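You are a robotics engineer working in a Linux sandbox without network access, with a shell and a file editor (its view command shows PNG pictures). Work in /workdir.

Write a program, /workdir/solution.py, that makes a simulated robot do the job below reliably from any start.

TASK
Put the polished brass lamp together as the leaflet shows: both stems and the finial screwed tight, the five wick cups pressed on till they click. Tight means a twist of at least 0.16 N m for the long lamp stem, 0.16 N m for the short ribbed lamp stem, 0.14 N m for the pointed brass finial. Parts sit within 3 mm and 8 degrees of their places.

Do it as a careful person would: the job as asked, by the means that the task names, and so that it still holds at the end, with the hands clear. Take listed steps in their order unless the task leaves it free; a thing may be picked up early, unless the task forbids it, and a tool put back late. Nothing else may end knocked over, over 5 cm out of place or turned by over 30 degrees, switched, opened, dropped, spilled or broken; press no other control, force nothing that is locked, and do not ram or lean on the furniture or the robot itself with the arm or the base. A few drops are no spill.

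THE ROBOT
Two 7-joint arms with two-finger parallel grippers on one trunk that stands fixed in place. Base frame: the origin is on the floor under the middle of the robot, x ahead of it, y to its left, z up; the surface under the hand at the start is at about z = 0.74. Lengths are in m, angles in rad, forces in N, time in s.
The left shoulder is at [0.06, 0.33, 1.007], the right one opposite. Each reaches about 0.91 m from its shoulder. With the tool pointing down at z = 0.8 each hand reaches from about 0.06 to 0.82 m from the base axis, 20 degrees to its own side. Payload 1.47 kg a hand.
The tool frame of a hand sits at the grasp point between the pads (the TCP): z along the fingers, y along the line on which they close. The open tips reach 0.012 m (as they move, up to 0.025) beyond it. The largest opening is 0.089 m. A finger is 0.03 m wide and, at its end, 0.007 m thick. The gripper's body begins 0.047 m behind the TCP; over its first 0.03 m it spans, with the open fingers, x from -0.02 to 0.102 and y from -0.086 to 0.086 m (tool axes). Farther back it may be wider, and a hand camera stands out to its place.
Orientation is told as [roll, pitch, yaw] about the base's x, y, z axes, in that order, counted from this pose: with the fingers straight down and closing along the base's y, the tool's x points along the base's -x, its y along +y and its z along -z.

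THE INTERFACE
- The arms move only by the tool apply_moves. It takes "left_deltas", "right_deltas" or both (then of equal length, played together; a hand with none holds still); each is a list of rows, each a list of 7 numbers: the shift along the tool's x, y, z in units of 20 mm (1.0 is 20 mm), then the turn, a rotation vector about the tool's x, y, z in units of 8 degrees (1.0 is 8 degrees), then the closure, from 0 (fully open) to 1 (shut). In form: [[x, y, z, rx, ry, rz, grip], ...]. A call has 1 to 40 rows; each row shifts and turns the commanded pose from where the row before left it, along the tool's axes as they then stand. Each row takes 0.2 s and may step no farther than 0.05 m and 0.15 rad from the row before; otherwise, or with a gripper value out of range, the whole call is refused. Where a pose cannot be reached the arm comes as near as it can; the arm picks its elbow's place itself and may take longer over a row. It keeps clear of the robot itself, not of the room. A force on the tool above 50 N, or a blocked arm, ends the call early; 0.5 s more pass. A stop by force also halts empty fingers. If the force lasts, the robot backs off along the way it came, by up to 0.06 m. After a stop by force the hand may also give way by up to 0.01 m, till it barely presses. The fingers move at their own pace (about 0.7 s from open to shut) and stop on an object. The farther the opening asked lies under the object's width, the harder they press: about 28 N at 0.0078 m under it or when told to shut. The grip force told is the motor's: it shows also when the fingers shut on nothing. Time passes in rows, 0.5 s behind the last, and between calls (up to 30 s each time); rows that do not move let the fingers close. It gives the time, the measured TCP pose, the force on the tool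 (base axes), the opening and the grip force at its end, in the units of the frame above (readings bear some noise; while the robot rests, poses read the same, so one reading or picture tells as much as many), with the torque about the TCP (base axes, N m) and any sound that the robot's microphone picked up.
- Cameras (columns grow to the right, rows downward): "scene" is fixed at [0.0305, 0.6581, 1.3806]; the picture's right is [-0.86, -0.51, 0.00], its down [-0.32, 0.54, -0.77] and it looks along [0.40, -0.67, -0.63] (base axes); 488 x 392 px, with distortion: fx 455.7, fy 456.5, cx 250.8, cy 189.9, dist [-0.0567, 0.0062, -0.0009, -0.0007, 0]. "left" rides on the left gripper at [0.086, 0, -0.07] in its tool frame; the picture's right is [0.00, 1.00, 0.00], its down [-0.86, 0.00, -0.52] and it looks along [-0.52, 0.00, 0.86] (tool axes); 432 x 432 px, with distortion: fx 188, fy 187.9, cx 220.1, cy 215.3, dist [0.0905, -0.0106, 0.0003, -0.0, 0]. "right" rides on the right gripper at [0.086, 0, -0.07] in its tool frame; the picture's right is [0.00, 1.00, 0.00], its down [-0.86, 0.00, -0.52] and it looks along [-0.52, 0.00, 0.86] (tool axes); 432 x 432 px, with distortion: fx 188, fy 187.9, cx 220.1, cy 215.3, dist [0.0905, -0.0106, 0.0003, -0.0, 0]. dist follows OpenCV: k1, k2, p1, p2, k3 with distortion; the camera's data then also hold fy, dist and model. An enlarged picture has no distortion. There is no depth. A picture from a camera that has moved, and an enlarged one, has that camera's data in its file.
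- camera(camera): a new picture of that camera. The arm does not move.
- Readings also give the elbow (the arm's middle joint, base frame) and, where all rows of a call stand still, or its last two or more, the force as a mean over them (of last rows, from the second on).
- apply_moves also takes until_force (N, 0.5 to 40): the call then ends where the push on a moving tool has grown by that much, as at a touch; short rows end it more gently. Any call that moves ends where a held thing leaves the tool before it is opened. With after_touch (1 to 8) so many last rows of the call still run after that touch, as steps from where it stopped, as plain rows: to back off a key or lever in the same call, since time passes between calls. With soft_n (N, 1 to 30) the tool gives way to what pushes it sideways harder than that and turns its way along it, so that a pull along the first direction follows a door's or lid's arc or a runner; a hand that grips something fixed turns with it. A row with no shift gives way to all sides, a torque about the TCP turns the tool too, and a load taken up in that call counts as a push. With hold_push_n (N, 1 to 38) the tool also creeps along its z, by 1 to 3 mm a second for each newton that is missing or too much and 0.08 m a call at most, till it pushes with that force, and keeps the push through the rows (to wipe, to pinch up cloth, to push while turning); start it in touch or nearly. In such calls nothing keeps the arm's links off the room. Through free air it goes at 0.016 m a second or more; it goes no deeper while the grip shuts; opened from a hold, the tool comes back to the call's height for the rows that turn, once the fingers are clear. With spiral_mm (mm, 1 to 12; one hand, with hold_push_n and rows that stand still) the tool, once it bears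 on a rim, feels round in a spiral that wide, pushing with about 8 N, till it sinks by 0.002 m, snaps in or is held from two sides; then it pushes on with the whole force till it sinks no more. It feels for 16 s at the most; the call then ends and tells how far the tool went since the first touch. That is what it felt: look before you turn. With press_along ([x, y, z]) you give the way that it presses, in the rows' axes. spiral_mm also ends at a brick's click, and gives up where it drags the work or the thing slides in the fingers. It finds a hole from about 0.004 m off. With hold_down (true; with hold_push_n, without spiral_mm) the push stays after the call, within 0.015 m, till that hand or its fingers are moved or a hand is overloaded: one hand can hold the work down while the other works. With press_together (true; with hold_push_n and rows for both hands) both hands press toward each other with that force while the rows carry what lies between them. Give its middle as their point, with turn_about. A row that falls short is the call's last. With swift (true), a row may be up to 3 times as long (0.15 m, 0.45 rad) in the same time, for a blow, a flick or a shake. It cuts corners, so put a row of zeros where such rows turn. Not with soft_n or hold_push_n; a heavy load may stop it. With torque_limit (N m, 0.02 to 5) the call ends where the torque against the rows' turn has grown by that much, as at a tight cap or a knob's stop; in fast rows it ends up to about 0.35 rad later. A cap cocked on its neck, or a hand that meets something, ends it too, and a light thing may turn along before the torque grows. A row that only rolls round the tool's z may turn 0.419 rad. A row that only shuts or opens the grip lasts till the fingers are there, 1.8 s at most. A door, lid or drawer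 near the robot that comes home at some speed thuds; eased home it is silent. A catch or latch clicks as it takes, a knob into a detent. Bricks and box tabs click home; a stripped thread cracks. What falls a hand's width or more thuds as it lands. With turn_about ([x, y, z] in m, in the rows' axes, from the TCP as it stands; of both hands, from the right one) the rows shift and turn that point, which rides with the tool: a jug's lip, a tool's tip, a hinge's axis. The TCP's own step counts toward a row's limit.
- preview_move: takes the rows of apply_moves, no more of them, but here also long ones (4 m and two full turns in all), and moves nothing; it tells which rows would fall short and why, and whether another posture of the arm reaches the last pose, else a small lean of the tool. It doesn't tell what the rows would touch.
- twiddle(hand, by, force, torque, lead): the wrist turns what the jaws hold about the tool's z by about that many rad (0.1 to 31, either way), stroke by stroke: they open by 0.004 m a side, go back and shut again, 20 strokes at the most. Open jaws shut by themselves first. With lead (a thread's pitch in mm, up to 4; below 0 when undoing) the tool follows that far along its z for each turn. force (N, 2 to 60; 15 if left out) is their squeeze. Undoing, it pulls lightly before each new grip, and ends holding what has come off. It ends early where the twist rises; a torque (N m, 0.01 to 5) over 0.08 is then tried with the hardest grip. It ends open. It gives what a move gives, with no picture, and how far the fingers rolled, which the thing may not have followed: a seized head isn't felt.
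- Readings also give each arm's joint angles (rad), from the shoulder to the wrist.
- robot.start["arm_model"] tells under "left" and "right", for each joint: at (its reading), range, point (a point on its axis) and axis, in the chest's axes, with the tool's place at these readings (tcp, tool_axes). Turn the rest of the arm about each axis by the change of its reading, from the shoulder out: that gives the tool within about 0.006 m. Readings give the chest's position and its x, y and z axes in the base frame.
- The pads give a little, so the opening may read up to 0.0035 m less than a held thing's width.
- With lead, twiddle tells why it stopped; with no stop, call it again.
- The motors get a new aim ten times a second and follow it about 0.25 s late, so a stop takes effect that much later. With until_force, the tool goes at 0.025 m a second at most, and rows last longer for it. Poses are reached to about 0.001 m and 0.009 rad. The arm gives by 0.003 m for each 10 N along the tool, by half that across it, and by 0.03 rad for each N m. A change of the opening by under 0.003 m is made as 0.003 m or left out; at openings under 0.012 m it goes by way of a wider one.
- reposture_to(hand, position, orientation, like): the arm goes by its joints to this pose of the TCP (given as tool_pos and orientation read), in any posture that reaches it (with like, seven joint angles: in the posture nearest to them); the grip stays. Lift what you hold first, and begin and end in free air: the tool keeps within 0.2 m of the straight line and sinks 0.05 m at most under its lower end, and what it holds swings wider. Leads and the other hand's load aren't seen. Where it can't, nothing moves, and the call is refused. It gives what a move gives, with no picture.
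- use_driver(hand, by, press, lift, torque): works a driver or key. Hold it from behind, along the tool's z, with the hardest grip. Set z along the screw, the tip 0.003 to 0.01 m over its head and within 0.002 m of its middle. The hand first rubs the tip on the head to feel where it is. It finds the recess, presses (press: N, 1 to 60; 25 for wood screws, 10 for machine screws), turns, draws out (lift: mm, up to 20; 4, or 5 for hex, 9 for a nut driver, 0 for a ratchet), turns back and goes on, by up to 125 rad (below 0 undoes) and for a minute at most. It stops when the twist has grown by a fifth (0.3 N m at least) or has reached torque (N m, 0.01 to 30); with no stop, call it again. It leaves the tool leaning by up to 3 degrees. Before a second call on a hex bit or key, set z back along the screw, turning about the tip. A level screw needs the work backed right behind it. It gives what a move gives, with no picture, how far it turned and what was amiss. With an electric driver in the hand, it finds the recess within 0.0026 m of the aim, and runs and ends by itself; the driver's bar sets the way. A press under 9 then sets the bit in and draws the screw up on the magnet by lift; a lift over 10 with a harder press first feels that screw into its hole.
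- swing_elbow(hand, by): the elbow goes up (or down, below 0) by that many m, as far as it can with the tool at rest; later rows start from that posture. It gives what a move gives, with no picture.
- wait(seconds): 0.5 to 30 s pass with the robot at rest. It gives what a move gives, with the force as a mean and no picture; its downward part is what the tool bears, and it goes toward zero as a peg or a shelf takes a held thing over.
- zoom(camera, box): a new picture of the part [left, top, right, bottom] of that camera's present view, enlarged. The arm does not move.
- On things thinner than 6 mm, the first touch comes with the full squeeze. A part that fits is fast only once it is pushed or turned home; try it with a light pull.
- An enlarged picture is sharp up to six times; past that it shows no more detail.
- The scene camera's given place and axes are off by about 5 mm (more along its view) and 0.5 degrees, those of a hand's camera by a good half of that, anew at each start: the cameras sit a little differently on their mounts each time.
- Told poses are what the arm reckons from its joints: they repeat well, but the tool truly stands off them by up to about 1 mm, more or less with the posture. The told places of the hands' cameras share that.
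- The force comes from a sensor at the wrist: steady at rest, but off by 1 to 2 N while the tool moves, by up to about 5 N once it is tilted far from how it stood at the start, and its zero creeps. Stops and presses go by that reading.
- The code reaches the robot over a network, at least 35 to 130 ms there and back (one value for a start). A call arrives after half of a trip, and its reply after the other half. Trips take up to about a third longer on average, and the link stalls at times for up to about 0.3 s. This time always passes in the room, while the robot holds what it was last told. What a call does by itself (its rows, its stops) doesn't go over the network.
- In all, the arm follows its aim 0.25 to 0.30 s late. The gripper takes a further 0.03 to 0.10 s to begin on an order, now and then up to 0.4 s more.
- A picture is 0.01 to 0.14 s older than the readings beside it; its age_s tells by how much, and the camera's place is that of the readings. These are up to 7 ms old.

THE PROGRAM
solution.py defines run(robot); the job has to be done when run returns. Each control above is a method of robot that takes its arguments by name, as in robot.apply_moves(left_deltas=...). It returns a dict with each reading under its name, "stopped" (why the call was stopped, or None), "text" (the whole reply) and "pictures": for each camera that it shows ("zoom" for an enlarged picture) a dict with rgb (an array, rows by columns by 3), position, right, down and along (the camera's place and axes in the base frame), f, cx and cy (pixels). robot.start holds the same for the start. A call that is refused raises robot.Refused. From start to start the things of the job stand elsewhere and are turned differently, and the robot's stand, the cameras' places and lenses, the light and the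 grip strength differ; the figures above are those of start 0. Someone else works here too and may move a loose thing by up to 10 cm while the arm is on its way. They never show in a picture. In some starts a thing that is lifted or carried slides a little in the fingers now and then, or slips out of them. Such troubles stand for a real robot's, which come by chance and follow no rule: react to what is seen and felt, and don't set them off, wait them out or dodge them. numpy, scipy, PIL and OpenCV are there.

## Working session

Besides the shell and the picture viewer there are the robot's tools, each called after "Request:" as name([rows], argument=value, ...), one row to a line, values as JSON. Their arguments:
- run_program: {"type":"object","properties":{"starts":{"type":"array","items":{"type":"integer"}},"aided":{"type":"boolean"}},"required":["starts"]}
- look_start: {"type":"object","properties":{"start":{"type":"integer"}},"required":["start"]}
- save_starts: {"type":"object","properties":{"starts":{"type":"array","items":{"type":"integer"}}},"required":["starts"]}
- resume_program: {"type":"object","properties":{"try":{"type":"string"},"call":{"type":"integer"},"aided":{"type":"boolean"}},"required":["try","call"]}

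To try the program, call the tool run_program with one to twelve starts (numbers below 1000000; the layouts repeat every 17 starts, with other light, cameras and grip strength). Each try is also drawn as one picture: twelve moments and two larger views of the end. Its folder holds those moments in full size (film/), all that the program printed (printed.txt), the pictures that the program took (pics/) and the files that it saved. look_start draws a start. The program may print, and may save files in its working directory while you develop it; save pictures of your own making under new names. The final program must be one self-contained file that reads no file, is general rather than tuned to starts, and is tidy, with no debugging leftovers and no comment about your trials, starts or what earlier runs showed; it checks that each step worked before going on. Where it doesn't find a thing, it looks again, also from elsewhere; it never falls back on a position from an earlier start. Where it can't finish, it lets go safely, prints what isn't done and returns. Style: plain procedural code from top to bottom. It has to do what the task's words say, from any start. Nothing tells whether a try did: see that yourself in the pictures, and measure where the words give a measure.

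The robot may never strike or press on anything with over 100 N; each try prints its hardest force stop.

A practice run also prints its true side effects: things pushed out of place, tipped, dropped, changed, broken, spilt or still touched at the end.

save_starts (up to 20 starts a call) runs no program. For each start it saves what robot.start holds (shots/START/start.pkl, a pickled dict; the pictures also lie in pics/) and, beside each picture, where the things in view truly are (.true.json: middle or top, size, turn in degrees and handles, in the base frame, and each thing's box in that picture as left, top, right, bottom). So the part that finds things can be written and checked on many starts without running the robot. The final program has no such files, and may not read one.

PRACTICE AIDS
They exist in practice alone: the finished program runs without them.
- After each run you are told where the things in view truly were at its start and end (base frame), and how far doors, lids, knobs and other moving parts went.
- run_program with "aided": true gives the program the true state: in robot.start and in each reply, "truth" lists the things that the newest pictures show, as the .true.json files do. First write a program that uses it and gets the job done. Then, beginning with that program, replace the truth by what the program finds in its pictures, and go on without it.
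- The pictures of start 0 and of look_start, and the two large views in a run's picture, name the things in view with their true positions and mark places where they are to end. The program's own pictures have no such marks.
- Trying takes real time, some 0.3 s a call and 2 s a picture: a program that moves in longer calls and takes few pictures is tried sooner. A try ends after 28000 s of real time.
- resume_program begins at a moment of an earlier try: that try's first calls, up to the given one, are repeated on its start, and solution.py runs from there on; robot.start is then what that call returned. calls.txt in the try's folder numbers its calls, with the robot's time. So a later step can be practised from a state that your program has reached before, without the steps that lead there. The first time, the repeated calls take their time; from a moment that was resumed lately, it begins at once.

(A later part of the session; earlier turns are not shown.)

```bash
cd /workdir/dev; cat s1_base.py s2_see.py
```

```text
"""Assemble the brass oil lamp.

The hand cameras find the parts by fitting their outlines. Parts that lie are stood up first;
then each one is taken from above and put on the lamp in the order of the leaflet.
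Lengths are in metres, but the outlines of the parts are given in millimetres.
"""
from contextlib import suppress
from itertools import islice
from types import SimpleNamespace as Record

import cv2
import numpy as np
from scipy import ndimage
from scipy.optimize import least_squares
from scipy.spatial import cKDTree

HANDS = ("left", "right")
SIDE = {"left": 1, "right": -1}
UP = np.array([0.0, 0.0, 1.0])
FINGERS_DOWN = np.diag([-1.0, 1.0, -1.0])
FIFTH = 2 * np.pi / 5

# Outlines as (height, radius).
OUTLINES = {
    "foot": [(0, 67.8), (4, 68.3), (4, 62), (9, 60), (20, 42), (31, 22), (36, 16), (40, 19.5), (46, 16), (46, 4.8),
             (92, 4.8), (94, 3.9)],
    "dish": [(0, 48), (4, 56), (10, 64.2), (10, 12), (20, 12)],
    "bead": [(0, 10.2), (2.3, 13.3), (5, 15), (10, 15.9), (15, 15.1), (17.7, 13.3), (20, 10.2)],
    "long": [(0, 15.6), (3.2, 15.6), (19.7, 8.5), (23.5, 9.2), (28.1, 14.4), (48.3, 14.6), (55.4, 8.5), (62.4, 9.2),
             (66.3, 13.6), (70, 13.9), (70, 4.9), (114, 4.9), (122, 3.9)],
    "ring": [(0, 12.8), (24, 12.8)],
    "short": [(0, 15.7), (3.5, 15.4), (14.8, 9.6), (17.5, 13.6), (37.5, 13.6), (40.3, 10.6), (44, 12.8), (44, 4.9),
              (66, 4.9), (74, 3.9)],
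    "cup": [(0, 10.9), (1.8, 10.9), (7.2, 8.2), (12.6, 14.8), (19.2, 17.5), (26, 18.1)],
    "bowl": [(0, 24), (6, 32), (13, 38.3), (13, 12), (22, 12)],
    "finial": [(0, 12), (2.2, 12), (13.2, 9), (17.2, 13.3), (30.2, 13.3), (46, 4), (56, 1.1)],
}
PEG_OUTLINE = [(1, 2), (3.3, 3.2), (10.5, 3.2), (14, 9), (16, 9), (16, 4), (22, 4), (23.3, 2.8)]
PEG_RADIUS = 0.056
ARM_RADIUS, ARM_HEIGHT = 3.2, 3.3
LIP = [(37.5, -8, 13), (37.5, 8, 13), (43, -2.5, 13), (43, 2.5, 13), (30, 0, 5)]
COUNTS = {"foot": 1, "dish": 1, "bead": 2, "long": 1, "ring": 1, "short": 1, "cup": 5, "bowl": 1, "finial": 1}
# The tilt at which a part rests when it lies on its side.
LYING_TILT = {"long": 1.6, "short": 1.6, "finial": 1.55, "cup": 1.15, "bead": 1.57}

TABLE_HEIGHT = 0.74
BOARD_THICKNESS = 0.012
MAP_CORNER = np.array([0.0, -0.7])
MAP_CELL = 0.002
MAP_SIZE = (500, 700)
LINK_RADIUS = 0.055

BACKGROUND, BRASS, UNKNOWN = 0, 1, 2

state = Record()


class Retry(Exception):
    """Something is not as it was thought to be: look again near the place, then try anew."""

    def __init__(self, reason, place=None):
        super().__init__(reason)
        self.place = place


class Stuck(Exception):
    """The job cannot be finished."""


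# ---------------------------------------------------------------- geometry

def rot(vector):
    return cv2.Rodrigues(np.asarray(vector, float))[0]


def rotvec(matrix):
    return cv2.Rodrigues(matrix)[0].ravel()


def norm(vector):
    return float(np.linalg.norm(vector))


def heading(angle):
    return np.array([np.cos(angle), np.sin(angle), 0.0])


def wrap(angle, period=2 * np.pi):
    return (angle + period / 2) % period - period / 2


def tilt_of(thing):
    return float(np.arccos(np.clip(thing.R[2, 2], -1, 1)))


def yaw_of(thing):
    return float(np.arctan2(thing.R[1, 0], thing.R[0, 0]))


def circle(height, radius, count):
    angles = np.arange(count) * 2 * np.pi / count
    return np.stack([radius * np.cos(angles), radius * np.sin(angles), np.full(count, height)], 1) / 1000


def revolve(outline):
    """The convex pieces of a turned body, and points that cover its skin."""
    outline = np.array(outline, float)
    runs = [[outline[0]]]
    for before, here, after in zip(outline, outline[1:], [*outline[2:], None]):
        runs[-1].append(here)
        if after is not None:
            a, b = here - before, after - here
            if a[0] * b[1] - a[1] * b[0] > 0:
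                runs.append([here])
    pieces = [np.vstack([circle(z, r, int(10 * np.sqrt(r))) for z, r in run]) for run in runs]
    closed = np.vstack([[outline[0, 0], 0], outline, [outline[-1, 0], 0]])
    skin = [circle(z, r, int(4.5 * r) + 1) for a, b in zip(closed, closed[1:])
            for z, r in np.linspace(a, b, int(norm(b - a) / 1.4) + 2)[1:]]
    return pieces, np.vstack(skin)


def make_shape(pieces, skin):
    points = np.vstack(pieces)
    return Record(pieces=pieces, points=points, ends=np.cumsum([0] + [len(p) for p in pieces]), skin=skin,
                  middle=np.array([0, 0, points[:, 2].max() / 2]))


def part_shape(kind):
    pieces, skin = revolve(OUTLINES[kind])
    extras = []
    if kind == "ring":
        extras = [(revolve(PEG_OUTLINE), np.eye(3), [PEG_RADIUS, 0, 0]),
                  (revolve([(0, ARM_RADIUS), (PEG_RADIUS * 1000, ARM_RADIUS)]), rot([0, np.pi / 2, 0]),
                   [0, 0, ARM_HEIGHT / 1000])]
    if kind == "bowl":
        lip = np.array(LIP) / 1000
        extras = [(([lip], np.vstack([np.linspace(a, b, 8) for a in lip for b in lip])), np.eye(3), [0, 0, 0])]
    for k in range(5):
        turn = rot(UP * k * FIFTH)
        for (more_pieces, more_skin), R, p in extras:
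            pieces += [(piece @ R.T + p) @ turn.T for piece in more_pieces]
            skin = np.vstack([skin, (more_skin @ R.T + p) @ turn.T])
    return make_shape(pieces, skin)


SHAPES = {kind: part_shape(kind) for kind in OUTLINES}


def new_thing(kind, p, R):
    """A part with the middle of its base at p and its axis along the last column of R."""
    return Record(kind=kind, shape=state.shapes[kind], p=np.array(p, float), R=R, level=False)


def copy_of(thing, **changes):
    return Record(**{**vars(thing), **changes})


def middle_of(thing):
    return thing.p + thing.R @ thing.shape.middle


def corners_of(thing):
    return thing.shape.points @ thing.R.T + thing.p


def to_cells(points):
    cells = np.round((np.asarray(points)[..., :2] - MAP_CORNER) / MAP_CELL).astype(int)
    return np.clip(cells[..., 0], 0, MAP_SIZE[0] - 1), np.clip(cells[..., 1], 0, MAP_SIZE[1] - 1)


def cell_points(height):
    i, j = np.indices(MAP_SIZE)
    return np.stack([MAP_CORNER[0] + i * MAP_CELL, MAP_CORNER[1] + j * MAP_CELL, np.full(MAP_SIZE, height)], -1)


def box_corners(x, y, z):
    return np.array([(a, b, c) for a in x for b in y for c in z], float)


def tip_reach(width):
    """How far the finger tips stand beyond the TCP at this opening."""
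    return float(np.interp(width, [0.032, 0.06, 0.089], [0.025, 0.021, 0.012]))


# ---------------------------------------------------------------- pictures

CAMERA_PLACE = np.array([0.086, 0.0, -0.07])
CAMERA_AXES = np.array([[0.0, 1.0, 0.0], [-0.856, 0.0, -0.517], [-0.517, 0.0, 0.856]])
WOOD_COLOUR = np.array([0.22, 0.33])
BRASS_YELLOW = 0.58


def colours(rgb):
    """Redness and yellowness of each pixel; neither depends on how bright the light is."""
    soft = cv2.GaussianBlur(rgb.astype(np.float32), (0, 0), 0.8) + 6
    return np.log(soft[..., 0] / soft[..., 1]), np.log(soft[..., 1] / soft[..., 2]), soft


def colour_cast(rgb):
    red, yellow, soft = colours(rgb)
    wood = (abs(red - WOOD_COLOUR[0]) < 0.13) & (abs(yellow - WOOD_COLOUR[1]) < 0.15) & (soft[..., 1] > 70)
    if wood.sum() < 1000:
        return np.zeros(2)
    return np.array([np.median(red[wood]), np.median(yellow[wood])]) - WOOD_COLOUR


def make_view(hand, picture, width):
    """Sorts the pixels of an undistorted picture into brass, background and unknown."""
    view = Record(hand=hand, told_place=np.array(picture["position"]), f=picture["f"],
                  told_axes=np.array([picture["right"], picture["down"], picture["along"]]),
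                  lens=np.array([[picture["f"], 0, picture["cx"]], [0, picture["f"], picture["cy"]], [0, 0, 1]]))
    aim_view(view)
    red, yellow, soft = colours(picture["rgb"])
    red, yellow = red - state.cast[hand][0], yellow - state.cast[hand][1]
    brass = (yellow > BRASS_YELLOW) & (soft[..., 0] > 28)
    view.blue = np.uint8(np.minimum(soft[..., 2], 255))
    view.cue = np.int16(16 * (soft[..., 1] - np.exp(BRASS_YELLOW + state.cast[hand][1]) * soft[..., 2]))
    view.dark = soft[..., 0] < 45
    view.felt = (red > 0.36) & (yellow < 0.2) & (soft[..., 0] > 40)
    view.wood = (abs(red - WOOD_COLOUR[0]) < 0.1) & (abs(yellow - WOOD_COLOUR[1]) < 0.12) & (soft[..., 0] > 60)
    patches, count = ndimage.label(~brass & (soft[..., 1] > 195) & (red < 0.13))
    rim = ndimage.grey_dilation(patches, size=9) * (patches == 0)
    on_brass = np.bincount(rim[brass], minlength=count + 1) > 0.3 * np.bincount(rim.ravel(), minlength=count + 1)
    whole = cv2.morphologyEx(np.uint8(brass | (on_brass[patches] & (patches > 0))), cv2.MORPH_CLOSE,
                             cv2.getStructuringElement(cv2.MORPH_ELLIPSE, (7, 7)))
    view.glare = ndimage.binary_fill_holes(whole) & ~brass & ~view.felt
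    view.label = brass.astype(np.uint8)
    view.hidden = picture["rgb"].max(2) == 0
    view.hidden = cv2.morphologyEx(view.hidden.astype(np.uint8), cv2.MORPH_OPEN, np.ones((9, 9), np.uint8))
    view.hidden = cv2.dilate(view.hidden, np.ones((5, 5), np.uint8))
    tip = tip_reach(width)
    boxes = [box_corners((-0.03, 0.02), (-0.1, 0.1), (-0.07, -0.043))]
    for side in (-1, 1):
        boxes.append(box_corners((-0.018, 0.018), side * (width / 2 + np.array([-0.001, 0.016])), (-0.03, tip + 0.003)))
        boxes.append(box_corners((-0.018, 0.018), side * (width / 2 + np.array([-0.012, 0.045])), (-0.05, tip - 0.04)))
    for box in boxes:
        seen = (box - CAMERA_PLACE) @ CAMERA_AXES.T @ view.lens.T
        cv2.fillConvexPoly(view.hidden, cv2.convexHull(np.int32(seen[:, :2] / seen[:, 2:])), 1)
    view.hidden = view.hidden > 0
    view.label[view.glare | view.hidden] = UNKNOWN
    return view


def aim_view(view):
    """Corrects the told pose of the camera by what is known of its mount."""
    mount = state.mount[view.hand]
    view.place = view.told_place + mount[:3] @ view.told_axes
    view.axes = rot(mount[3:]).T @ view.told_axes
    view.matrix = view.lens @ view.axes


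def stitch(tiles, f):
    """Joins enlarged pictures from one camera pose into one wide picture."""
    cx, cy, size = 1.05 * f, 1.05 * f, (int(2.1 * f), int(1.45 * f))
    canvas = np.zeros((size[1], size[0], 3), np.uint8)
    for tile in tiles:
        scale = f / tile["f"]
        warp = np.array([[scale, 0, cx - scale * tile["cx"]], [0, scale, cy - scale * tile["cy"]]])
        part = cv2.warpAffine(tile["rgb"], warp, size, borderMode=cv2.BORDER_REPLICATE)
        inside = cv2.warpAffine(np.ones(tile["rgb"].shape[:2], np.uint8), warp, size, flags=cv2.INTER_NEAREST)
        fresh = (inside > 0) | ((cv2.dilate(inside, np.ones((9, 9), np.uint8)) > 0) & (canvas.max(2) == 0))
        canvas[fresh] = part[fresh]
    return {**tiles[0], "rgb": canvas, "f": f, "cx": cx, "cy": cy}


def project(view, points):
    seen = (points - view.place) @ view.matrix.T
    depth = np.maximum(seen[..., 2], 0.01)
    return seen[..., :2] / depth[..., None], depth


def sample(image, pixels, outside, smooth=False):
    return cv2.remap(image, pixels.astype(np.float32), None, cv2.INTER_LINEAR if smooth else cv2.INTER_NEAREST,
                     borderMode=cv2.BORDER_CONSTANT, borderValue=outside)


def in_sight(view, point):
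    pixel, depth = project(view, point)
    column, row = np.round(pixel).astype(int)
    rows, columns = view.label.shape
    return 0 <= column < columns and 0 <= row < rows and depth > 0.03 and not view.hidden[row, column]


# ---------------------------------------------------------------- fitting outlines

def draw(view, thing, shift=0.0):
    """The silhouette of a thing: its mask, the mask's corner in the picture, and the corners of its pieces."""
    points = corners_of(thing) + shift
    pixels = project(view, points)[0]
    size = np.array(view.label.shape[::-1])
    corner = np.clip(pixels.min(0) - 4, 0, size - 1).astype(int)
    far = np.clip(pixels.max(0) + 5, corner + 1, size).astype(int)
    mask = np.zeros((far - corner)[::-1], np.uint8)
    fine = np.int32((pixels - corner) * 16)
    hulls = []
    for start, end in zip(thing.shape.ends, thing.shape.ends[1:]):
        hulls.append(start + cv2.convexHull(fine[start:end], returnPoints=False).ravel())
        cv2.fillConvexPoly(mask, fine[hulls[-1]], 1, shift=4)
    return mask, corner, points, pixels, hulls


def window(image, mask, corner):
    return image[corner[1]:corner[1] + mask.shape[0], corner[0]:corner[0] + mask.shape[1]]


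def rim_of(view, thing, shift):
    """Evenly spaced points on the edge of a silhouette, with their pixels and outward directions."""
    mask, corner, points, pixels, hulls = draw(view, thing, shift)
    first = np.concatenate(hulls)
    second = np.concatenate([np.append(hull[1:], hull[0]) for hull in hulls])
    along = pixels[second] - pixels[first]
    length = np.hypot(along[:, 0], along[:, 1]) + 1e-9
    total = np.cumsum(length)
    marks = np.arange(0, total[-1], 0.0015 * view.f / project(view, middle_of(thing))[1])
    k = np.searchsorted(total, marks)
    share = (1 - (total[k] - marks) / length[k])[:, None]
    points = points[first[k]] * (1 - share) + points[second[k]] * share
    pixels, depth = project(view, points)
    outward = along[k, ::-1] * [1, -1] / length[k, None]
    free = sample(mask, (pixels + 2 * outward - corner)[None], 1)[0] == 0
    return points[free], pixels[free], outward[free], depth[free]


def find_edges(view, pixels, outward, reach):
    """How many pixels outward of each rim point the brass ends; NaN where no edge is within reach."""
    steps = np.arange(-reach - 1, reach + 2)
    label = sample(view.label, pixels[:, None] + steps[:, None] * outward[:, None], UNKNOWN)
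    inner, outer = label == BRASS, label == BACKGROUND
    edge = inner[:, :-3] & inner[:, 1:-2] & outer[:, 2:-1] & outer[:, 3:]
    places = steps[1:-2] + 0.5
    offset = places[np.where(edge, abs(places), 1e3).argmin(1)]
    near = offset[:, None] + np.arange(-2.5, 3)
    cue = sample(view.cue, pixels[:, None] + near[..., None] * outward[:, None], 0, smooth=True) / 16
    level = np.clip((cue - cue[:, -1:]) / np.maximum(cue[:, :1] - cue[:, -1:], 1), 0, 1)
    offset = offset - 3 + level.sum(1)
    centre = slice(reach - 1, reach + 4)
    judged = (label[:, centre] != UNKNOWN).all(1) & ~inner[:, reach + 1:reach + 5].all(1)
    blue = sample(view.blue, pixels[:, None] + (offset[:, None] + np.arange(0, 8))[..., None] * outward[:, None], 0)
    glaring = blue[:, :4].max(1) > 1.15 * blue[:, 5:].max(1) + 10.0
    return np.where(edge.any(1) & ~glaring, offset, np.nan), judged & ~glaring


def fit(thing, views, spread, slack=0.0006, reach=0.006, frame=np.eye(3)):
    """Moves a copy of the thing until its outline meets the edges of the brass in all views.

    spread tells how far it may shift along and turn about the axes of frame; slack, how far each
    camera may stand off its pose. The copy tells the share of its rim that was met (match), the
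    length of that rim (seen) and where each view alone would put its middle (sightings).
    """
    start, thing = thing, copy_of(thing)
    views = [view for view in views if in_sight(view, middle_of(thing))] or views
    extra = np.zeros((len(views), 3))
    stiffness = np.diag(1 / np.concatenate([spread, np.tile([slack, slack, 0.0002], len(views))]))
    stiffness[:3, :3] = stiffness[:3, :3] @ frame.T
    stiffness[3:6, 3:6] = stiffness[3:6, 3:6] @ frame.T
    for reach in np.geomspace(reach, 0.0015, 5 + int(reach / 0.0015)):
        middle = middle_of(thing)
        rows = [stiffness]
        gaps = [-stiffness @ np.concatenate([middle - middle_of(start), rotvec(thing.R @ start.R.T), extra.ravel()])]
        met, judged_count, weights = 0, 0, np.zeros(len(views))
        for k, view in enumerate(views):
            shift = extra[k, :2] @ view.axes[:2]
            points, pixels, outward, depth = rim_of(view, thing, shift)
            if len(points) == 0:
                continue
            offset, judged = find_edges(view, pixels, outward, int(reach * view.f / depth.mean()) + 3)
            normal = outward @ view.matrix[:2] - (outward * pixels).sum(1)[:, None] * view.matrix[2]
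            scale = np.linalg.norm(normal, axis=1)
            normal /= scale[:, None]
            gap = offset * depth / scale - extra[k, 2]
            found = np.isfinite(gap)
            close = found & (abs(np.nan_to_num(gap)) < 0.0004 + 0.5 * depth / scale)
            met, judged_count, weights[k] = met + close.sum(), judged_count + (judged | close).sum(), close.sum()
            block = np.zeros((found.sum(), len(stiffness)))
            block[:, :3] = normal[found]
            block[:, 3:6] = np.cross(points[found] - shift - middle, normal[found])
            block[:, 6 + 3 * k:8 + 3 * k] = normal[found] @ view.axes[:2].T
            block[:, 8 + 3 * k] = 1
            weight = 1 / np.sqrt(1 + (gap[found] / (0.3 * reach)) ** 2) / 0.0006
            rows.append(block * weight[:, None])
            gaps.append(gap[found] * weight)
        rows, gaps = np.vstack(rows), np.concatenate(gaps)
        step = np.linalg.solve(rows.T @ rows, rows.T @ gaps)
        thing.R = rot(step[3:6]) @ thing.R
        thing.p = middle + step[:3] - thing.R @ thing.shape.middle
        extra += step[6:].reshape(-1, 3)
    thing.match, thing.seen = met / max(judged_count, 1), met * 0.0015
    thing.sightings = [Record(view=view, shift=more[:2] @ view.axes[:2], growth=more[2], weight=weight)
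                       for view, more, weight in zip(views, extra, weights)]
    return thing
```

```bash
cd /workdir/dev; cat s3_find.py
```

```text
# ---------------------------------------------------------------- finding the parts

FREE = [0.008, 0.008, 0.008, 0.3, 0.3, 0.3]
LEVEL = [0.008, 0.008, 0.0002, 0.002, 0.002, 0.3]
# Where along its axis a part is thickest.
WAIST = {"long": 0.039, "short": 0.028, "finial": 0.0235, "cup": 0.02, "bead": 0.01}
THICKNESS = {"foot": 0.066, "dish": 0.062, "bowl": 0.036}


def overhead(view, image, height):
    """Lays a mask of the picture out on the map, as if all that it shows lay at this height."""
    cells = np.column_stack([[0, MAP_CELL, 0], [MAP_CELL, 0, 0], np.append(MAP_CORNER, height) - view.place])
    flat = cv2.warpPerspective(image.astype(np.uint8), view.matrix @ cells, MAP_SIZE[::-1],
                               flags=cv2.INTER_NEAREST | cv2.WARP_INVERSE_MAP)
    steep = np.zeros(MAP_SIZE, np.uint8)
    row, column = to_cells(view.place)
    cv2.circle(steep, (int(column), int(row)), int(1.7 * (view.place[2] - height) / MAP_CELL), 1, -1)
    return flat & steep


def disc(radius):
    size = 2 * int(round(radius / MAP_CELL)) + 1
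    return cv2.getStructuringElement(cv2.MORPH_ELLIPSE, (size, size))


def largest_patch(mask):
    patches = ndimage.label(mask)[0]
    return (patches == np.bincount(patches[patches > 0], minlength=2).argmax()) & (patches > 0)


def map_ground(views):
    """Maps the bare table, the felt board, and whatever else stands there, such as the leaflet."""
    top = state.table_height + BOARD_THICKNESS
    felt = sum(overhead(view, view.felt & ~view.hidden, top) for view in views)
    wood = sum(overhead(view, view.wood & ~view.hidden, state.table_height) for view in views)
    felt = largest_patch(cv2.morphologyEx(np.uint8(felt > 2 * wood), cv2.MORPH_OPEN, disc(0.004)))
    board = np.zeros(MAP_SIZE, np.uint8)
    if felt.any():
        cv2.fillConvexPoly(board, np.int32(cv2.boxPoints(cv2.minAreaRect(cv2.findNonZero(np.uint8(felt)))).round()), 1)
    brass = sum(overhead(view, (view.label == BRASS) | view.glare, state.table_height) for view in views)
    looks = sum(overhead(view, ~view.hidden, state.table_height) for view in views)
    bare = cv2.morphologyEx(np.uint8(wood > 0.3 * (looks - brass)), cv2.MORPH_OPEN, disc(0.004)) | board
    bare = largest_patch(cv2.morphologyEx(bare, cv2.MORPH_CLOSE, disc(0.006)))
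    gaps, count = ndimage.label(cv2.morphologyEx(np.uint8(~bare), cv2.MORPH_OPEN, disc(0.02)))
    other = (ndimage.mean(brass > 0.5 * looks, gaps, np.arange(count + 1)) < 0.4)[gaps] & (gaps > 0)
    other = cv2.morphologyEx(np.uint8(other), cv2.MORPH_CLOSE, disc(0.03)) > 0
    state.table = ~other
    # What is neither table, board nor brass counts as a steep bank that rises away from the robot.
    other[:to_cells([0.4, 0])[0]] = False
    behind = np.cumsum(np.cumsum(other, axis=0) > 0, axis=0) * MAP_CELL
    bank = np.where(behind > 0, np.minimum(0.004 + 1.8 * behind, 0.28), 0)
    state.table &= behind == 0
    set_ground(state.table_height + BOARD_THICKNESS * board, bank)


def set_ground(floor, bank):
    state.floor, state.bank = floor, bank
    state.ground = np.maximum(ndimage.maximum_filter(floor, 3), state.table_height + ndimage.maximum_filter(bank, 7))
    state.wide_ground = ndimage.maximum_filter(state.ground, int(2 * LINK_RADIUS / MAP_CELL))


def cover(view, things, margin=0.002):
    """The pixels that these things take up."""
    taken = np.zeros(view.label.shape, np.uint8)
    for thing in things:
        mask, corner = draw(view, thing)[:2]
        window(taken, mask, corner)[...] |= mask
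    size = 2 * int(margin * view.f / (view.place[2] - state.table_height) + 1) + 1
    return cv2.dilate(taken, np.ones((size, size), np.uint8)) > 0


def explained(thing, views):
    """The area of brass, not yet taken, that a thing accounts for, less a fine for background inside it."""
    shifts = {id(sighting.view): sighting.shift for sighting in getattr(thing, "sightings", [])}
    area = 0.0
    for view in views:
        mask, corner = draw(view, thing, shifts.get(id(view), 0.0))[:2]
        area += float((window(view.worth, mask, corner) * mask).sum()) * (project(view, thing.p)[1] / view.f) ** 2
    return area


def guesses(kind, point, views):
    """The likeliest ways in which a part of this kind could rest with its thickest place above the point."""
    turns = np.arange(6) * FIFTH / 6 if len(state.shapes[kind].pieces) > 6 and kind not in WAIST else [0]
    ways = [(0, 0, turns, 2)]
    if kind in WAIST:
        ways.append((LYING_TILT[kind], WAIST[kind], np.arange(16) * np.pi / 8, 6 if kind == "cup" else 3))
    if kind in ("cup", "dish", "bowl", "ring"):
        ways.append((np.pi, 0, turns, 1))
    for tilt, waist, turns, count in ways:
        things = []
        for angle in turns:
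            R = rot(UP * angle) @ rot([0, tilt, 0])
            things.append(new_thing(kind, point - waist * R[:, 2], R))
            things[-1].p[2] += state.floor[to_cells(point)] - corners_of(things[-1])[:, 2].min()
        yield from sorted(things, key=lambda thing: -explained(thing, views))[:count]


def recognise(point, thickness, views, kinds, slack):
    """The part that best accounts for the brass around the point, or None."""
    views = sorted([view for view in views if in_sight(view, point)], key=lambda view: norm(view.place - point))[:5]
    best = None
    for kind in kinds:
        if not 0.45 < thickness / THICKNESS.get(kind, 0.015) < 2.2:
            continue
        for guess in guesses(kind, point, views[:3]):
            thing = fit(guess, views, FREE, slack, reach=0.008)
            if thing.match < 0.4 or thing.seen < 0.04:
                continue
            thing = fit(thing, views, FREE, slack, reach=0.003)
            sunk = state.table_height - corners_of(thing)[:, 2].min() > 0.003 + 2 * slack
            thing.area = explained(thing, views) * thing.match * (1 if thing.R[2, 2] > -0.7 else 0.9)
            if thing.match > 0.65 and not sunk and thing.area > (best.area if best else 1e-4):
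                best = thing
    return best


def settle_level(thing, views, slack):
    """Refits a part that stands flat on the board or the table as standing exactly so."""
    level = min((state.table_height, state.table_height + BOARD_THICKNESS), key=lambda z: abs(z - thing.p[2]))
    if tilt_of(thing) > 0.15 or abs(level - thing.p[2]) > 0.005:
        return copy_of(thing, level=False)
    guess = copy_of(thing, p=np.append(middle_of(thing)[:2], level), R=rot(UP * yaw_of(thing)))
    flat = fit(guess, views, LEVEL, slack, reach=0.003)
    return copy_of(flat, level=True) if flat.seen > 0.9 * thing.seen else copy_of(thing, level=False)


def find_things(views, known, kinds, slack):
    """Parts of these kinds in the views, beside the known ones. Places of other brass are noted as puzzles."""
    found, state.puzzles, tried = [], [], np.zeros(MAP_SIZE, np.uint8)
    height = state.table_height + 0.02
    for view in views:
        view.taken = cover(view, known)
    while True:
        votes, looks = 0, 0
        for view in views:
            brass = ((view.label == BRASS) | view.glare) & ~view.taken & ~view.hidden
            view.worth = brass.astype(np.int8) - 2 * (view.label == BACKGROUND).astype(np.int8)
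            votes = votes + overhead(view, brass, height)
            looks = looks + overhead(view, ~view.hidden & ~view.taken, height)
        unexplained = (votes > 0.6 * looks) & state.table & (tried == 0)
        thickness = cv2.distanceTransform(np.uint8(unexplained), cv2.DIST_L2, 5) * MAP_CELL
        if thickness.max() < 0.007:
            return found
        row, column = np.unravel_index(cv2.GaussianBlur(thickness, (0, 0), 1.5).argmax(), MAP_SIZE)
        point = np.append(MAP_CORNER + MAP_CELL * np.array([row, column]), height)
        thing = recognise(point, thickness.max(), views, kinds, slack)
        cv2.circle(tried, (int(column), int(row)), int(thickness.max() / MAP_CELL) + 1, 1, -1)
        if thing:
            found.append(settle_level(fit(thing, views, FREE, slack, reach=0.004), views, slack))
            for view in views:
                view.taken |= cover(view, found[-1:], 0.002 + slack)
        elif all(norm(point - other) > 0.06 for other in state.puzzles):
            state.puzzles.append(point)


def calibrate(things, views):
    """Finds how the cameras sit on their mounts, so that all views agree on where the things are."""
    index = {id(view): k for k, view in enumerate(views)}
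    sightings = [(k, index[id(s.view)], s.view.axes @ (middle_of(thing) + s.shift - s.view.place))
                 for k, thing in enumerate(things) for s in thing.sightings if s.weight > 40]
    which, where, rays = (np.array(column) for column in zip(*sightings))
    middles = np.array([middle_of(thing) for thing in things])
    flat = [k for k, thing in enumerate(things) if thing.level]
    above_table = np.array([middles[k, 2] - state.table_height for k in flat])

    def misfit(x):
        mounts, table = dict(zip(HANDS, x[:12].reshape(2, 6))), x[12]
        moved, wobble = np.split(x[13:].reshape(-1, 3), [len(things)])
        places = np.array([view.told_place + mounts[view.hand][:3] @ view.told_axes for view in views]) + wobble
        axes = np.array([rot(mounts[view.hand][3:]).T @ view.told_axes for view in views])
        seen = np.einsum("nij,nj->ni", axes[where], (middles + moved)[which] - places[where])
        off = seen[:, :2] - rays[:, :2] * seen[:, 2:] / rays[:, 2:]
        return np.concatenate([off.ravel() / 0.0003, wobble.ravel() / 0.0005, [table / 0.001],
                               x[:12] / np.tile([0.003, 0.003, 0.006] + [0.006] * 3, 2),
                               ((middles + moved)[flat, 2] - above_table - TABLE_HEIGHT - table) / 0.0004,
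                               moved.ravel() / 0.02])

    x = least_squares(misfit, np.zeros(13 + 3 * len(things) + 3 * len(views)), loss="soft_l1", f_scale=2.0,
                      x_scale=0.001).x
    state.mount, state.table_height = dict(zip(HANDS, x[:12].reshape(2, 6))), TABLE_HEIGHT + x[12]
    for view in views:
        aim_view(view)
    note('calib', len(rays), np.sqrt(np.mean(misfit(x)[:2*len(rays)]**2))*0.3, mm(x[:13]))
```

```bash
cd /workdir/dev; cat s4_move.py
```

```text
# ---------------------------------------------------------------- planning moves

FULL_OPENING = 0.089
TURNING_LIMIT = 2.75
# Within these joint angles the arm stays free to move on.
COMFORT = np.array([2.6, 3.2, 2.6, 3.2, 2.6, 3.2, 3.2])
PARK_JOINTS = [-0.56, -0.55, 0.0, 2.25, 0.0, 1.45, -0.56]


def tool_frame(yaw, lean=0.0):
    """Fingers down with the camera looking towards yaw; a positive lean raises the camera's side."""
    return rot(UP * yaw) @ FINGERS_DOWN @ rot([0, lean, 0])


def split_frame(R):
    """The yaw of a tool frame, and its lean as a rotation vector in the tool's axes."""
    axis = np.cross(-R[2], UP)
    lean = axis / max(norm(axis), 1e-9) * np.arctan2(norm(axis), -R[2, 2])
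    level = R @ rot(-lean) @ FINGERS_DOWN.T
    return float(np.arctan2(level[1, 0], level[0, 0])), lean


def line(start, goal, swing=0.0, step=0.04, turn=0.13):
    """Poses from start to goal. Of the ways round, the yaw takes the one that is nearest to the swing."""
    (yaw, lean), (last_yaw, last_lean) = split_frame(start[1]), split_frame(goal[1])
    swing += wrap(last_yaw - yaw - swing)
    count = int(max(norm(goal[0] - start[0]) / step, np.hypot(swing, norm(last_lean - lean)) / turn)) + 1
    return [(start[0] + s * (goal[0] - start[0]),
             rot(UP * (yaw + s * swing)) @ FINGERS_DOWN @ rot(lean + s * (last_lean - lean)))
            for s in np.linspace(0, 1, count + 1)]


def backed_off(pose, distance):
    return pose[0] - distance * pose[1][:, 2], pose[1]


def raised(pose, height):
    return pose[0] + height * UP, pose[1]


def read_arm(hand):
    model, start = state.robot.start["arm_model"][hand], state.robot.start
    chest, chest_axes = np.array(start["chest position"]), np.array(start["chest axes"])
    axes = np.array(model["axis"]) @ chest_axes
    return Record(at=np.array(model["at"]), range=np.array(model["range"]), tcp=chest + model["tcp"] @ chest_axes,
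                  points=chest + model["point"] @ chest_axes, axes=axes / np.linalg.norm(axes, axis=1)[:, None],
                  tool=(model["tool_axes"] @ chest_axes).T)


def posture(hand, joints):
    """The pose of the tool, and a point and the axis of each joint."""
    arm = state.arms[hand]
    R, shift, points, axes = np.eye(3), np.zeros(3), np.empty((7, 3)), np.empty((7, 3))
    for k, change in enumerate(joints - arm.at):
        points[k], axes[k] = R @ arm.points[k] + shift, R @ arm.axes[k]
        R = R @ rot(arm.axes[k] * change)
        shift = points[k] - R @ arm.points[k]
    return R @ arm.tcp + shift, R @ arm.tool, points, axes


def track(hand, joints, pose):
    """The joint angles with which the arm follows to a nearby pose, and points on its links; or None."""
    limits = np.clip(state.arms[hand].range, -COMFORT[:, None], COMFORT[:, None])
    before = joints
    for _ in range(6):
        p, R, points, axes = posture(hand, joints)
        error = np.concatenate([pose[0] - p, rotvec(pose[1] @ R.T)])
        if norm(error) < 0.001:
            outside = np.maximum(limits[:, 0] + 0.06 - joints, joints - limits[:, 1] + 0.06)
            if ((outside > 0) & (abs(joints - limits.mean(1)) > abs(before - limits.mean(1)) + 0.02)).any():
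                return None
            links = np.vstack([np.linspace(points[3], points[5], 7), (points[5] + points[6]) / 2, points[6]])
            return (joints, links) if abs(joints - before).max() < 0.7 and norm(points[5] - points[0]) < 0.641 else None
        jacobian = np.vstack([np.cross(axes, p - points).T, axes.T])
        joints = joints + jacobian.T @ np.linalg.solve(jacobian @ jacobian.T + 1e-6 * np.eye(6), error)
    return None


def box_skin(x, y, z, spacing):
    grid = np.meshgrid(*[np.linspace(*ends, int(abs(ends[1] - ends[0]) / spacing) + 2) for ends in (x, y, z)])
    outer = np.ones(grid[0].shape, bool)
    outer[1:-1, 1:-1, 1:-1] = False
    return np.stack(grid, -1)[outer]


def gripper_skin(width, held=None):
    """Points on the gripper and on what it holds, in the tool's axes, and the room that each needs."""
    tip, half = tip_reach(width), width / 2
    finger = np.vstack([box_skin((-0.015, 0.015), (half, half + 0.007), (tip - 0.009, tip), 0.0035),
                        box_skin((-0.015, 0.015), (half, half + 0.013), (tip - 0.048, tip - 0.009), 0.006)])
    knuckle = np.linspace([0, half + 0.016, tip - 0.046], [0, 0.059 + 0.3 * width, -0.044], 6)
    knuckle = np.vstack([knuckle + [x, 0, 0] for x in (-0.013, 0, 0.013)])
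    body = box_skin((-0.019, 0.019), (-0.05, 0.05), (-0.15, -0.048), 0.011)
    body[:, 0] *= np.interp(body[:, 2], [-0.15, -0.048], [2, 1])
    body = np.vstack([body, knuckle, knuckle * [1, -1, 1],
                      box_skin((0.073, 0.104), (-0.014, 0.014), (-0.096, -0.058), 0.009),
                      np.linspace([0.075, 0, -0.085], [0.035, 0, -0.115], 6),
                      box_skin((-0.058, -0.034), (-0.02, 0.02), (-0.125, -0.085), 0.012)])
    near = np.vstack([finger, finger * [1, -1, 1]])
    if held:
        near = np.vstack([near, held.shape.skin[::len(held.shape.skin) // 400 + 1] @ held.R.T + held.p])
    return Record(points=np.vstack([near, body]), padding=np.repeat([0, 0.004], [len(near), len(body)]))


def obstacles(without=None, more=()):
    things = [thing for thing in [*state.loose, state.lamp, *more] if thing and thing is not without]
    return cKDTree(np.vstack([np.zeros((1, 3))] + [thing.shape.skin @ thing.R.T + thing.p for thing in things]))


def room_at(pose, skin, tree, lift=0.0005, most=0.02):
    """How far the gripper stays from the parts; below zero if it isn't at least lift above the ground."""
    points = skin.points @ pose[1].T + pose[0]
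    if (points[:, 2] - skin.padding - state.ground[to_cells(points)]).min() < lift:
        return -1.0
    near = ((points > tree.mins - 0.025) & (points < tree.maxes + 0.025)).all(1)
    return (tree.query(points[near], distance_upper_bound=most + 0.004)[0] - skin.padding[near]).min(initial=most)


def follows(hand, joints, poses, tree, skin=None, room=0.0):
    """The joint angles after these poses; None if the arm can't follow or comes too near something."""
    for pose in poses:
        result = track(hand, joints, pose)
        if result is None:
            return None
        joints, links = result
        if (links[:, 2] - LINK_RADIUS < state.wide_ground[to_cells(links)]).any():
            return None
        if np.isfinite(tree.query(links, distance_upper_bound=LINK_RADIUS + 0.008)[0]).any():
            return None
        if skin and room_at(pose, skin, tree, room, room) < room:
            return None
    return joints


def ways(start, goal, low):
    """Lists of places to pass between two poses, the simplest first. A load is kept low where it can be."""
    (a, _), (b, _) = start, goal
    centre = state.lamp.p if state.lamp else b
    for height in (0.0, 0.04, 0.09):
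        if low and b[2] > a[2] + height + 0.05 and norm((a - centre)[:2]) > 0.17:
            away = (a - centre) * [1, 1, 0]
            stage = centre * [1, 1, 0] + 0.16 * away / norm(away)
            yield [a + height * UP, stage + (a[2] + height) * UP, stage + b[2] * UP]
    top = max(a[2], b[2])
    for height in (top, top + 0.04, top - 0.06, top + 0.09, top - 0.12, top + 0.15, top - 0.17, top + 0.22):
        if min(a[2], b[2]) < height < 1.14 or height == top:
            yield [np.append(a[:2], height), np.append(b[:2], height)]
    detours = [np.append(centre[:2], top) + 0.19 * heading(angle) for angle in np.arange(8) * np.pi / 4]
    for via in sorted(detours, key=lambda via: norm(via - a) + norm(via - b))[:4]:
        yield [np.append(a[:2], top), via, np.append(b[:2], top)]


def route(hand, joints, start, goal, skin, tree, low=False):
    """Legs (pose, swing) that take the hand clear of everything to the goal, and the joint angles there."""
    room = min(0.018, room_at(start, skin, tree, -1) - 0.002, room_at(goal, skin, tree, 0.005) - 0.002)
    if room_at(goal, skin, tree, 0.005) < 0.005 or not within_reach(hand, goal):
        return None
    shoulder = state.arms[hand].points[0]
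    bearing = [np.arctan2(*(pose[0] - 0.25 * pose[1][:, 2] - shoulder)[1::-1]) for pose in (start, goal)]
    yaws = [split_frame(pose[1])[0] for pose in (start, goal)]
    winding = SIDE[hand] * (joints[6] + joints[4] * np.cos(joints[5])) - wrap(bearing[1] - bearing[0])
    # The hand either changes its lean on the way across, or crosses with its fingers straight down.
    turns = [(start[1], goal[1])]
    if max(start[1][2, 2], goal[1][2, 2]) > -0.9:
        turns.append((tool_frame(yaws[0]), tool_frame(yaws[1])))
    swings = wrap(yaws[1] - yaws[0]) + 2 * np.pi * np.array([-1, 0, 1])
    for swing in sorted(swings[abs(winding + swings) < 4.2], key=lambda swing: abs(winding + swing)):
        for places in ways(start, goal, low):
            for before, after in turns:
                turn_at = 1 if len(places) < 3 or norm(places[1] - places[0]) > 0.05 else 2
                legs = [((place, before if k < turn_at else after), swing * (k == turn_at))
                        for k, place in enumerate(places)] + [(goal, 0.0)]
                now, here = joints, start
                for pose, part in legs:
                    now = follows(hand, now, line(here, pose, part, 0.025, 0.2)[1:], tree, skin, max(room, 0.002))
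                    here = pose
                    if now is None:
                        break
                else:
                    return legs, now
    return None


def within_reach(hand, pose):
    """A quick test that the wrist is neither too far from the shoulder nor too near it."""
    wrist = pose[0] - 0.247 * pose[1][:, 2] - state.arms[hand].points[0]
    along = wrist @ pose[1][:, 2]
    return 0.19 < np.hypot(along, norm(wrist - along * pose[1][:, 2]) - 0.076) < 0.639


# ---------------------------------------------------------------- moving

def call(name, **arguments):
    reply = getattr(state.robot, name)(**arguments)
    state.reading.update(reply)
    state.sounds += str(reply.get("heard", ""))
    return reply


def reading(hand, name):
    return np.array(state.reading[f"{hand}_{name}"])


def pose_of(hand):
    roll, pitch, yaw = reading(hand, "orientation")
    return reading(hand, "tool_pos"), rot([0, 0, yaw]) @ rot([0, pitch, 0]) @ rot([roll, 0, 0]) @ FINGERS_DOWN


def winding_of(hand):
    """The angle of the last joint, counted so that it falls while the hand turns clockwise."""
    return SIDE[hand] * float(reading(hand, "joint angles")[6])


def opening_of(hand):
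    return float(reading(hand, "grip_width"))


def rows_along(hand, poses):
    return [[*map(float, R.T @ (q - p) / 0.02), *map(float, rotvec(R.T @ S) / np.radians(8)), state.closure[hand]]
            for (p, R), (q, S) in zip(poses, poses[1:])]


def drive(hand, rows, **options):
    """Plays the rows. Tells whether the call was stopped; raises Retry if the load is lost on the way."""
    for first in range(0, len(rows), 40):
        reply = call("apply_moves", **{hand + "_deltas": rows[first:first + 40]}, **options)
        held = state.held[hand]
        if held and (opening_of(hand) < 0.6 * held.width or "left the tool" in (reply["stopped"] or "")):
            state.held[hand] = None
            set_opening(hand, held.width + 0.013)
            raise Retry(f"the {held.kind} slipped out of the fingers", pose_of(hand)[0])
        if reply["stopped"]:
            return True
    return False


def glide(hand, goal, swing=0.0, step=0.04, **options):
    return drive(hand, rows_along(hand, line(pose_of(hand), goal, swing, step)), **options)


def pause(hand, rows=2, **options):
    return drive(hand, [[0, 0, 0, 0, 0, 0, state.closure[hand]]] * rows, **options)


def settle(hand, goal, within=0.0005):
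    """Corrects the pose until it reads as asked; by less than the error, as the joints stick and then jump."""
    for _ in range(3):
        p, R = pose_of(hand)
        askew = norm(rotvec(R.T @ goal[1])) > 0.012
        if norm(p - goal[0]) < within and not askew:
            return
        glide(hand, (p + 0.7 * (goal[0] - p), goal[1] if askew else R))


def force_on(hand):
    return reading(hand, "wrist_force")


def bear(hand, idle, force, travel, until=lambda: False):
    """Creeps until the hand pushes straight down with this force, or pulls up if it is below zero.

    idle is the reading of the force without touch. Tells whether the force was met within the travel.
    """
    start = pose_of(hand)[0][2]
    for _ in range(14):
        p, R = pose_of(hand)
        excess = force_on(hand) - idle - force * UP
        if excess[2] * np.sign(force) > -0.5 or until():
            return True
        if abs(p[2] - start) > travel:
            return False
        step = np.clip(excess[2] * 0.0003 - 0.0003 * np.sign(force), -0.002, 0.002)
        aside = np.clip(excess[:2] * 0.00012, -0.0006, 0.0006)
        drive(hand, rows_along(hand, [(p, R)] + [(p + np.append(aside, step), R)] * 2))
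    return False


def set_opening(hand, width):
    state.closure[hand] = float(np.clip(1 - width / FULL_OPENING, 0, 1))
    pause(hand, 1)


def previewed(hand, poses):
    """Asks the robot whether it could follow; it also knows where its own body is."""
    rows = rows_along(hand, poses)
    try:
        reply = state.robot.preview_move(**{hand + "_deltas": rows})
    except state.robot.Refused:
        return True
    note('preview', [(k, str(v)[:200]) for k, v in reply.items() if 'short' in k]) if any('fall short' in k for k in reply) else 0
    return not any("fall short" in key for key in reply)


def preview_poses(hand, legs, then=()):
    poses = [pose_of(hand)]
    for pose, swing in [*legs, *((pose, 0.0) for pose in then)]:
        poses += line(poses[-1], pose, swing, 0.15, 0.6)[1:]
    return poses


def go(hand, legs):
    state.parked[hand] = False
    for pose, swing in legs:
        p, R = pose_of(hand)
        if abs(swing) > 1 or norm(p - pose[0]) > 0.003 or norm(rotvec(R.T @ pose[1])) > 0.02:
            if glide(hand, pose, swing, 0.03 if state.held[hand] else 0.04):
                raise Retry("the arm met something on its way", pose_of(hand)[0])
    if norm(pose_of(hand)[0] - legs[-1][0][0]) > 0.015:
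        raise Retry("the arm fell short")


def route_from_here(hand, goal, tree=None):
    skin = gripper_skin(opening_of(hand), state.held[hand])
    return route(hand, reading(hand, "joint angles"), pose_of(hand), goal, skin, tree or obstacles(),
                 low=state.held[hand] is not None)


def travel(hand, goals, then=()):
    """Goes to the first of the goals that can be reached, and from it the further poses; tells which, or None."""
    tree = obstacles()
    for k, goal in enumerate(goals):
        found = route_from_here(hand, goal, tree)
        if found and previewed(hand, preview_poses(hand, found[0], then)):
            go(hand, found[0])
            return k
    return None


def park_pose(hand, yaw=np.pi):
    return np.array([0.33, SIDE[hand] * 0.5, 1.07]), tool_frame(yaw)


def way_out(hand, joints, start, skin, tree):
    yaw = split_frame(start[1])[0]
    return any(route(hand, joints, start, park_pose(hand, yaw), skin, tree) for yaw in (np.pi, yaw))


def park(hand):
    """Takes the hand up and out to its own side, and there puts the arm into its freest posture."""
    if state.parked[hand]:
        return
    p, R = pose_of(hand)
    yaw = split_frame(R)[0]
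    goals = [park_pose(hand, yaw) for yaw in (np.pi, yaw, yaw + 1, yaw - 1)]
    goals += [(np.append(p[:2] + [0, SIDE[hand] * aside], 1.13), R) for aside in (0.2, 0.1, 0)]
    reached = travel(hand, goals)
    if reached is None:
        raise Retry(f"the {hand} hand found no way out")
    if reached > 0 or drifted(hand, 0.3):
        try:
            call("reposture_to", hand=hand, position=park_pose(hand)[0].tolist(), orientation=[0, 0, np.pi],
                 like=PARK_JOINTS)
        except state.robot.Refused:
            if reached > 3:
                raise Retry(f"the {hand} hand found no way out")
        note('reposture', hand, reached, reading(hand, 'joint angles'))
    state.parked[hand] = True


def drifted(hand, limit):
    """Whether the upper arm has turned about itself, as it does little by little on long ways."""
    return abs(reading(hand, "joint angles")[2]) > limit


def take_turn(hand):
    park(HANDS[hand == "left"])


def freshen():
    for hand in HANDS:
        if drifted(hand, 0.8) and not state.held[hand]:
            park(hand)
```

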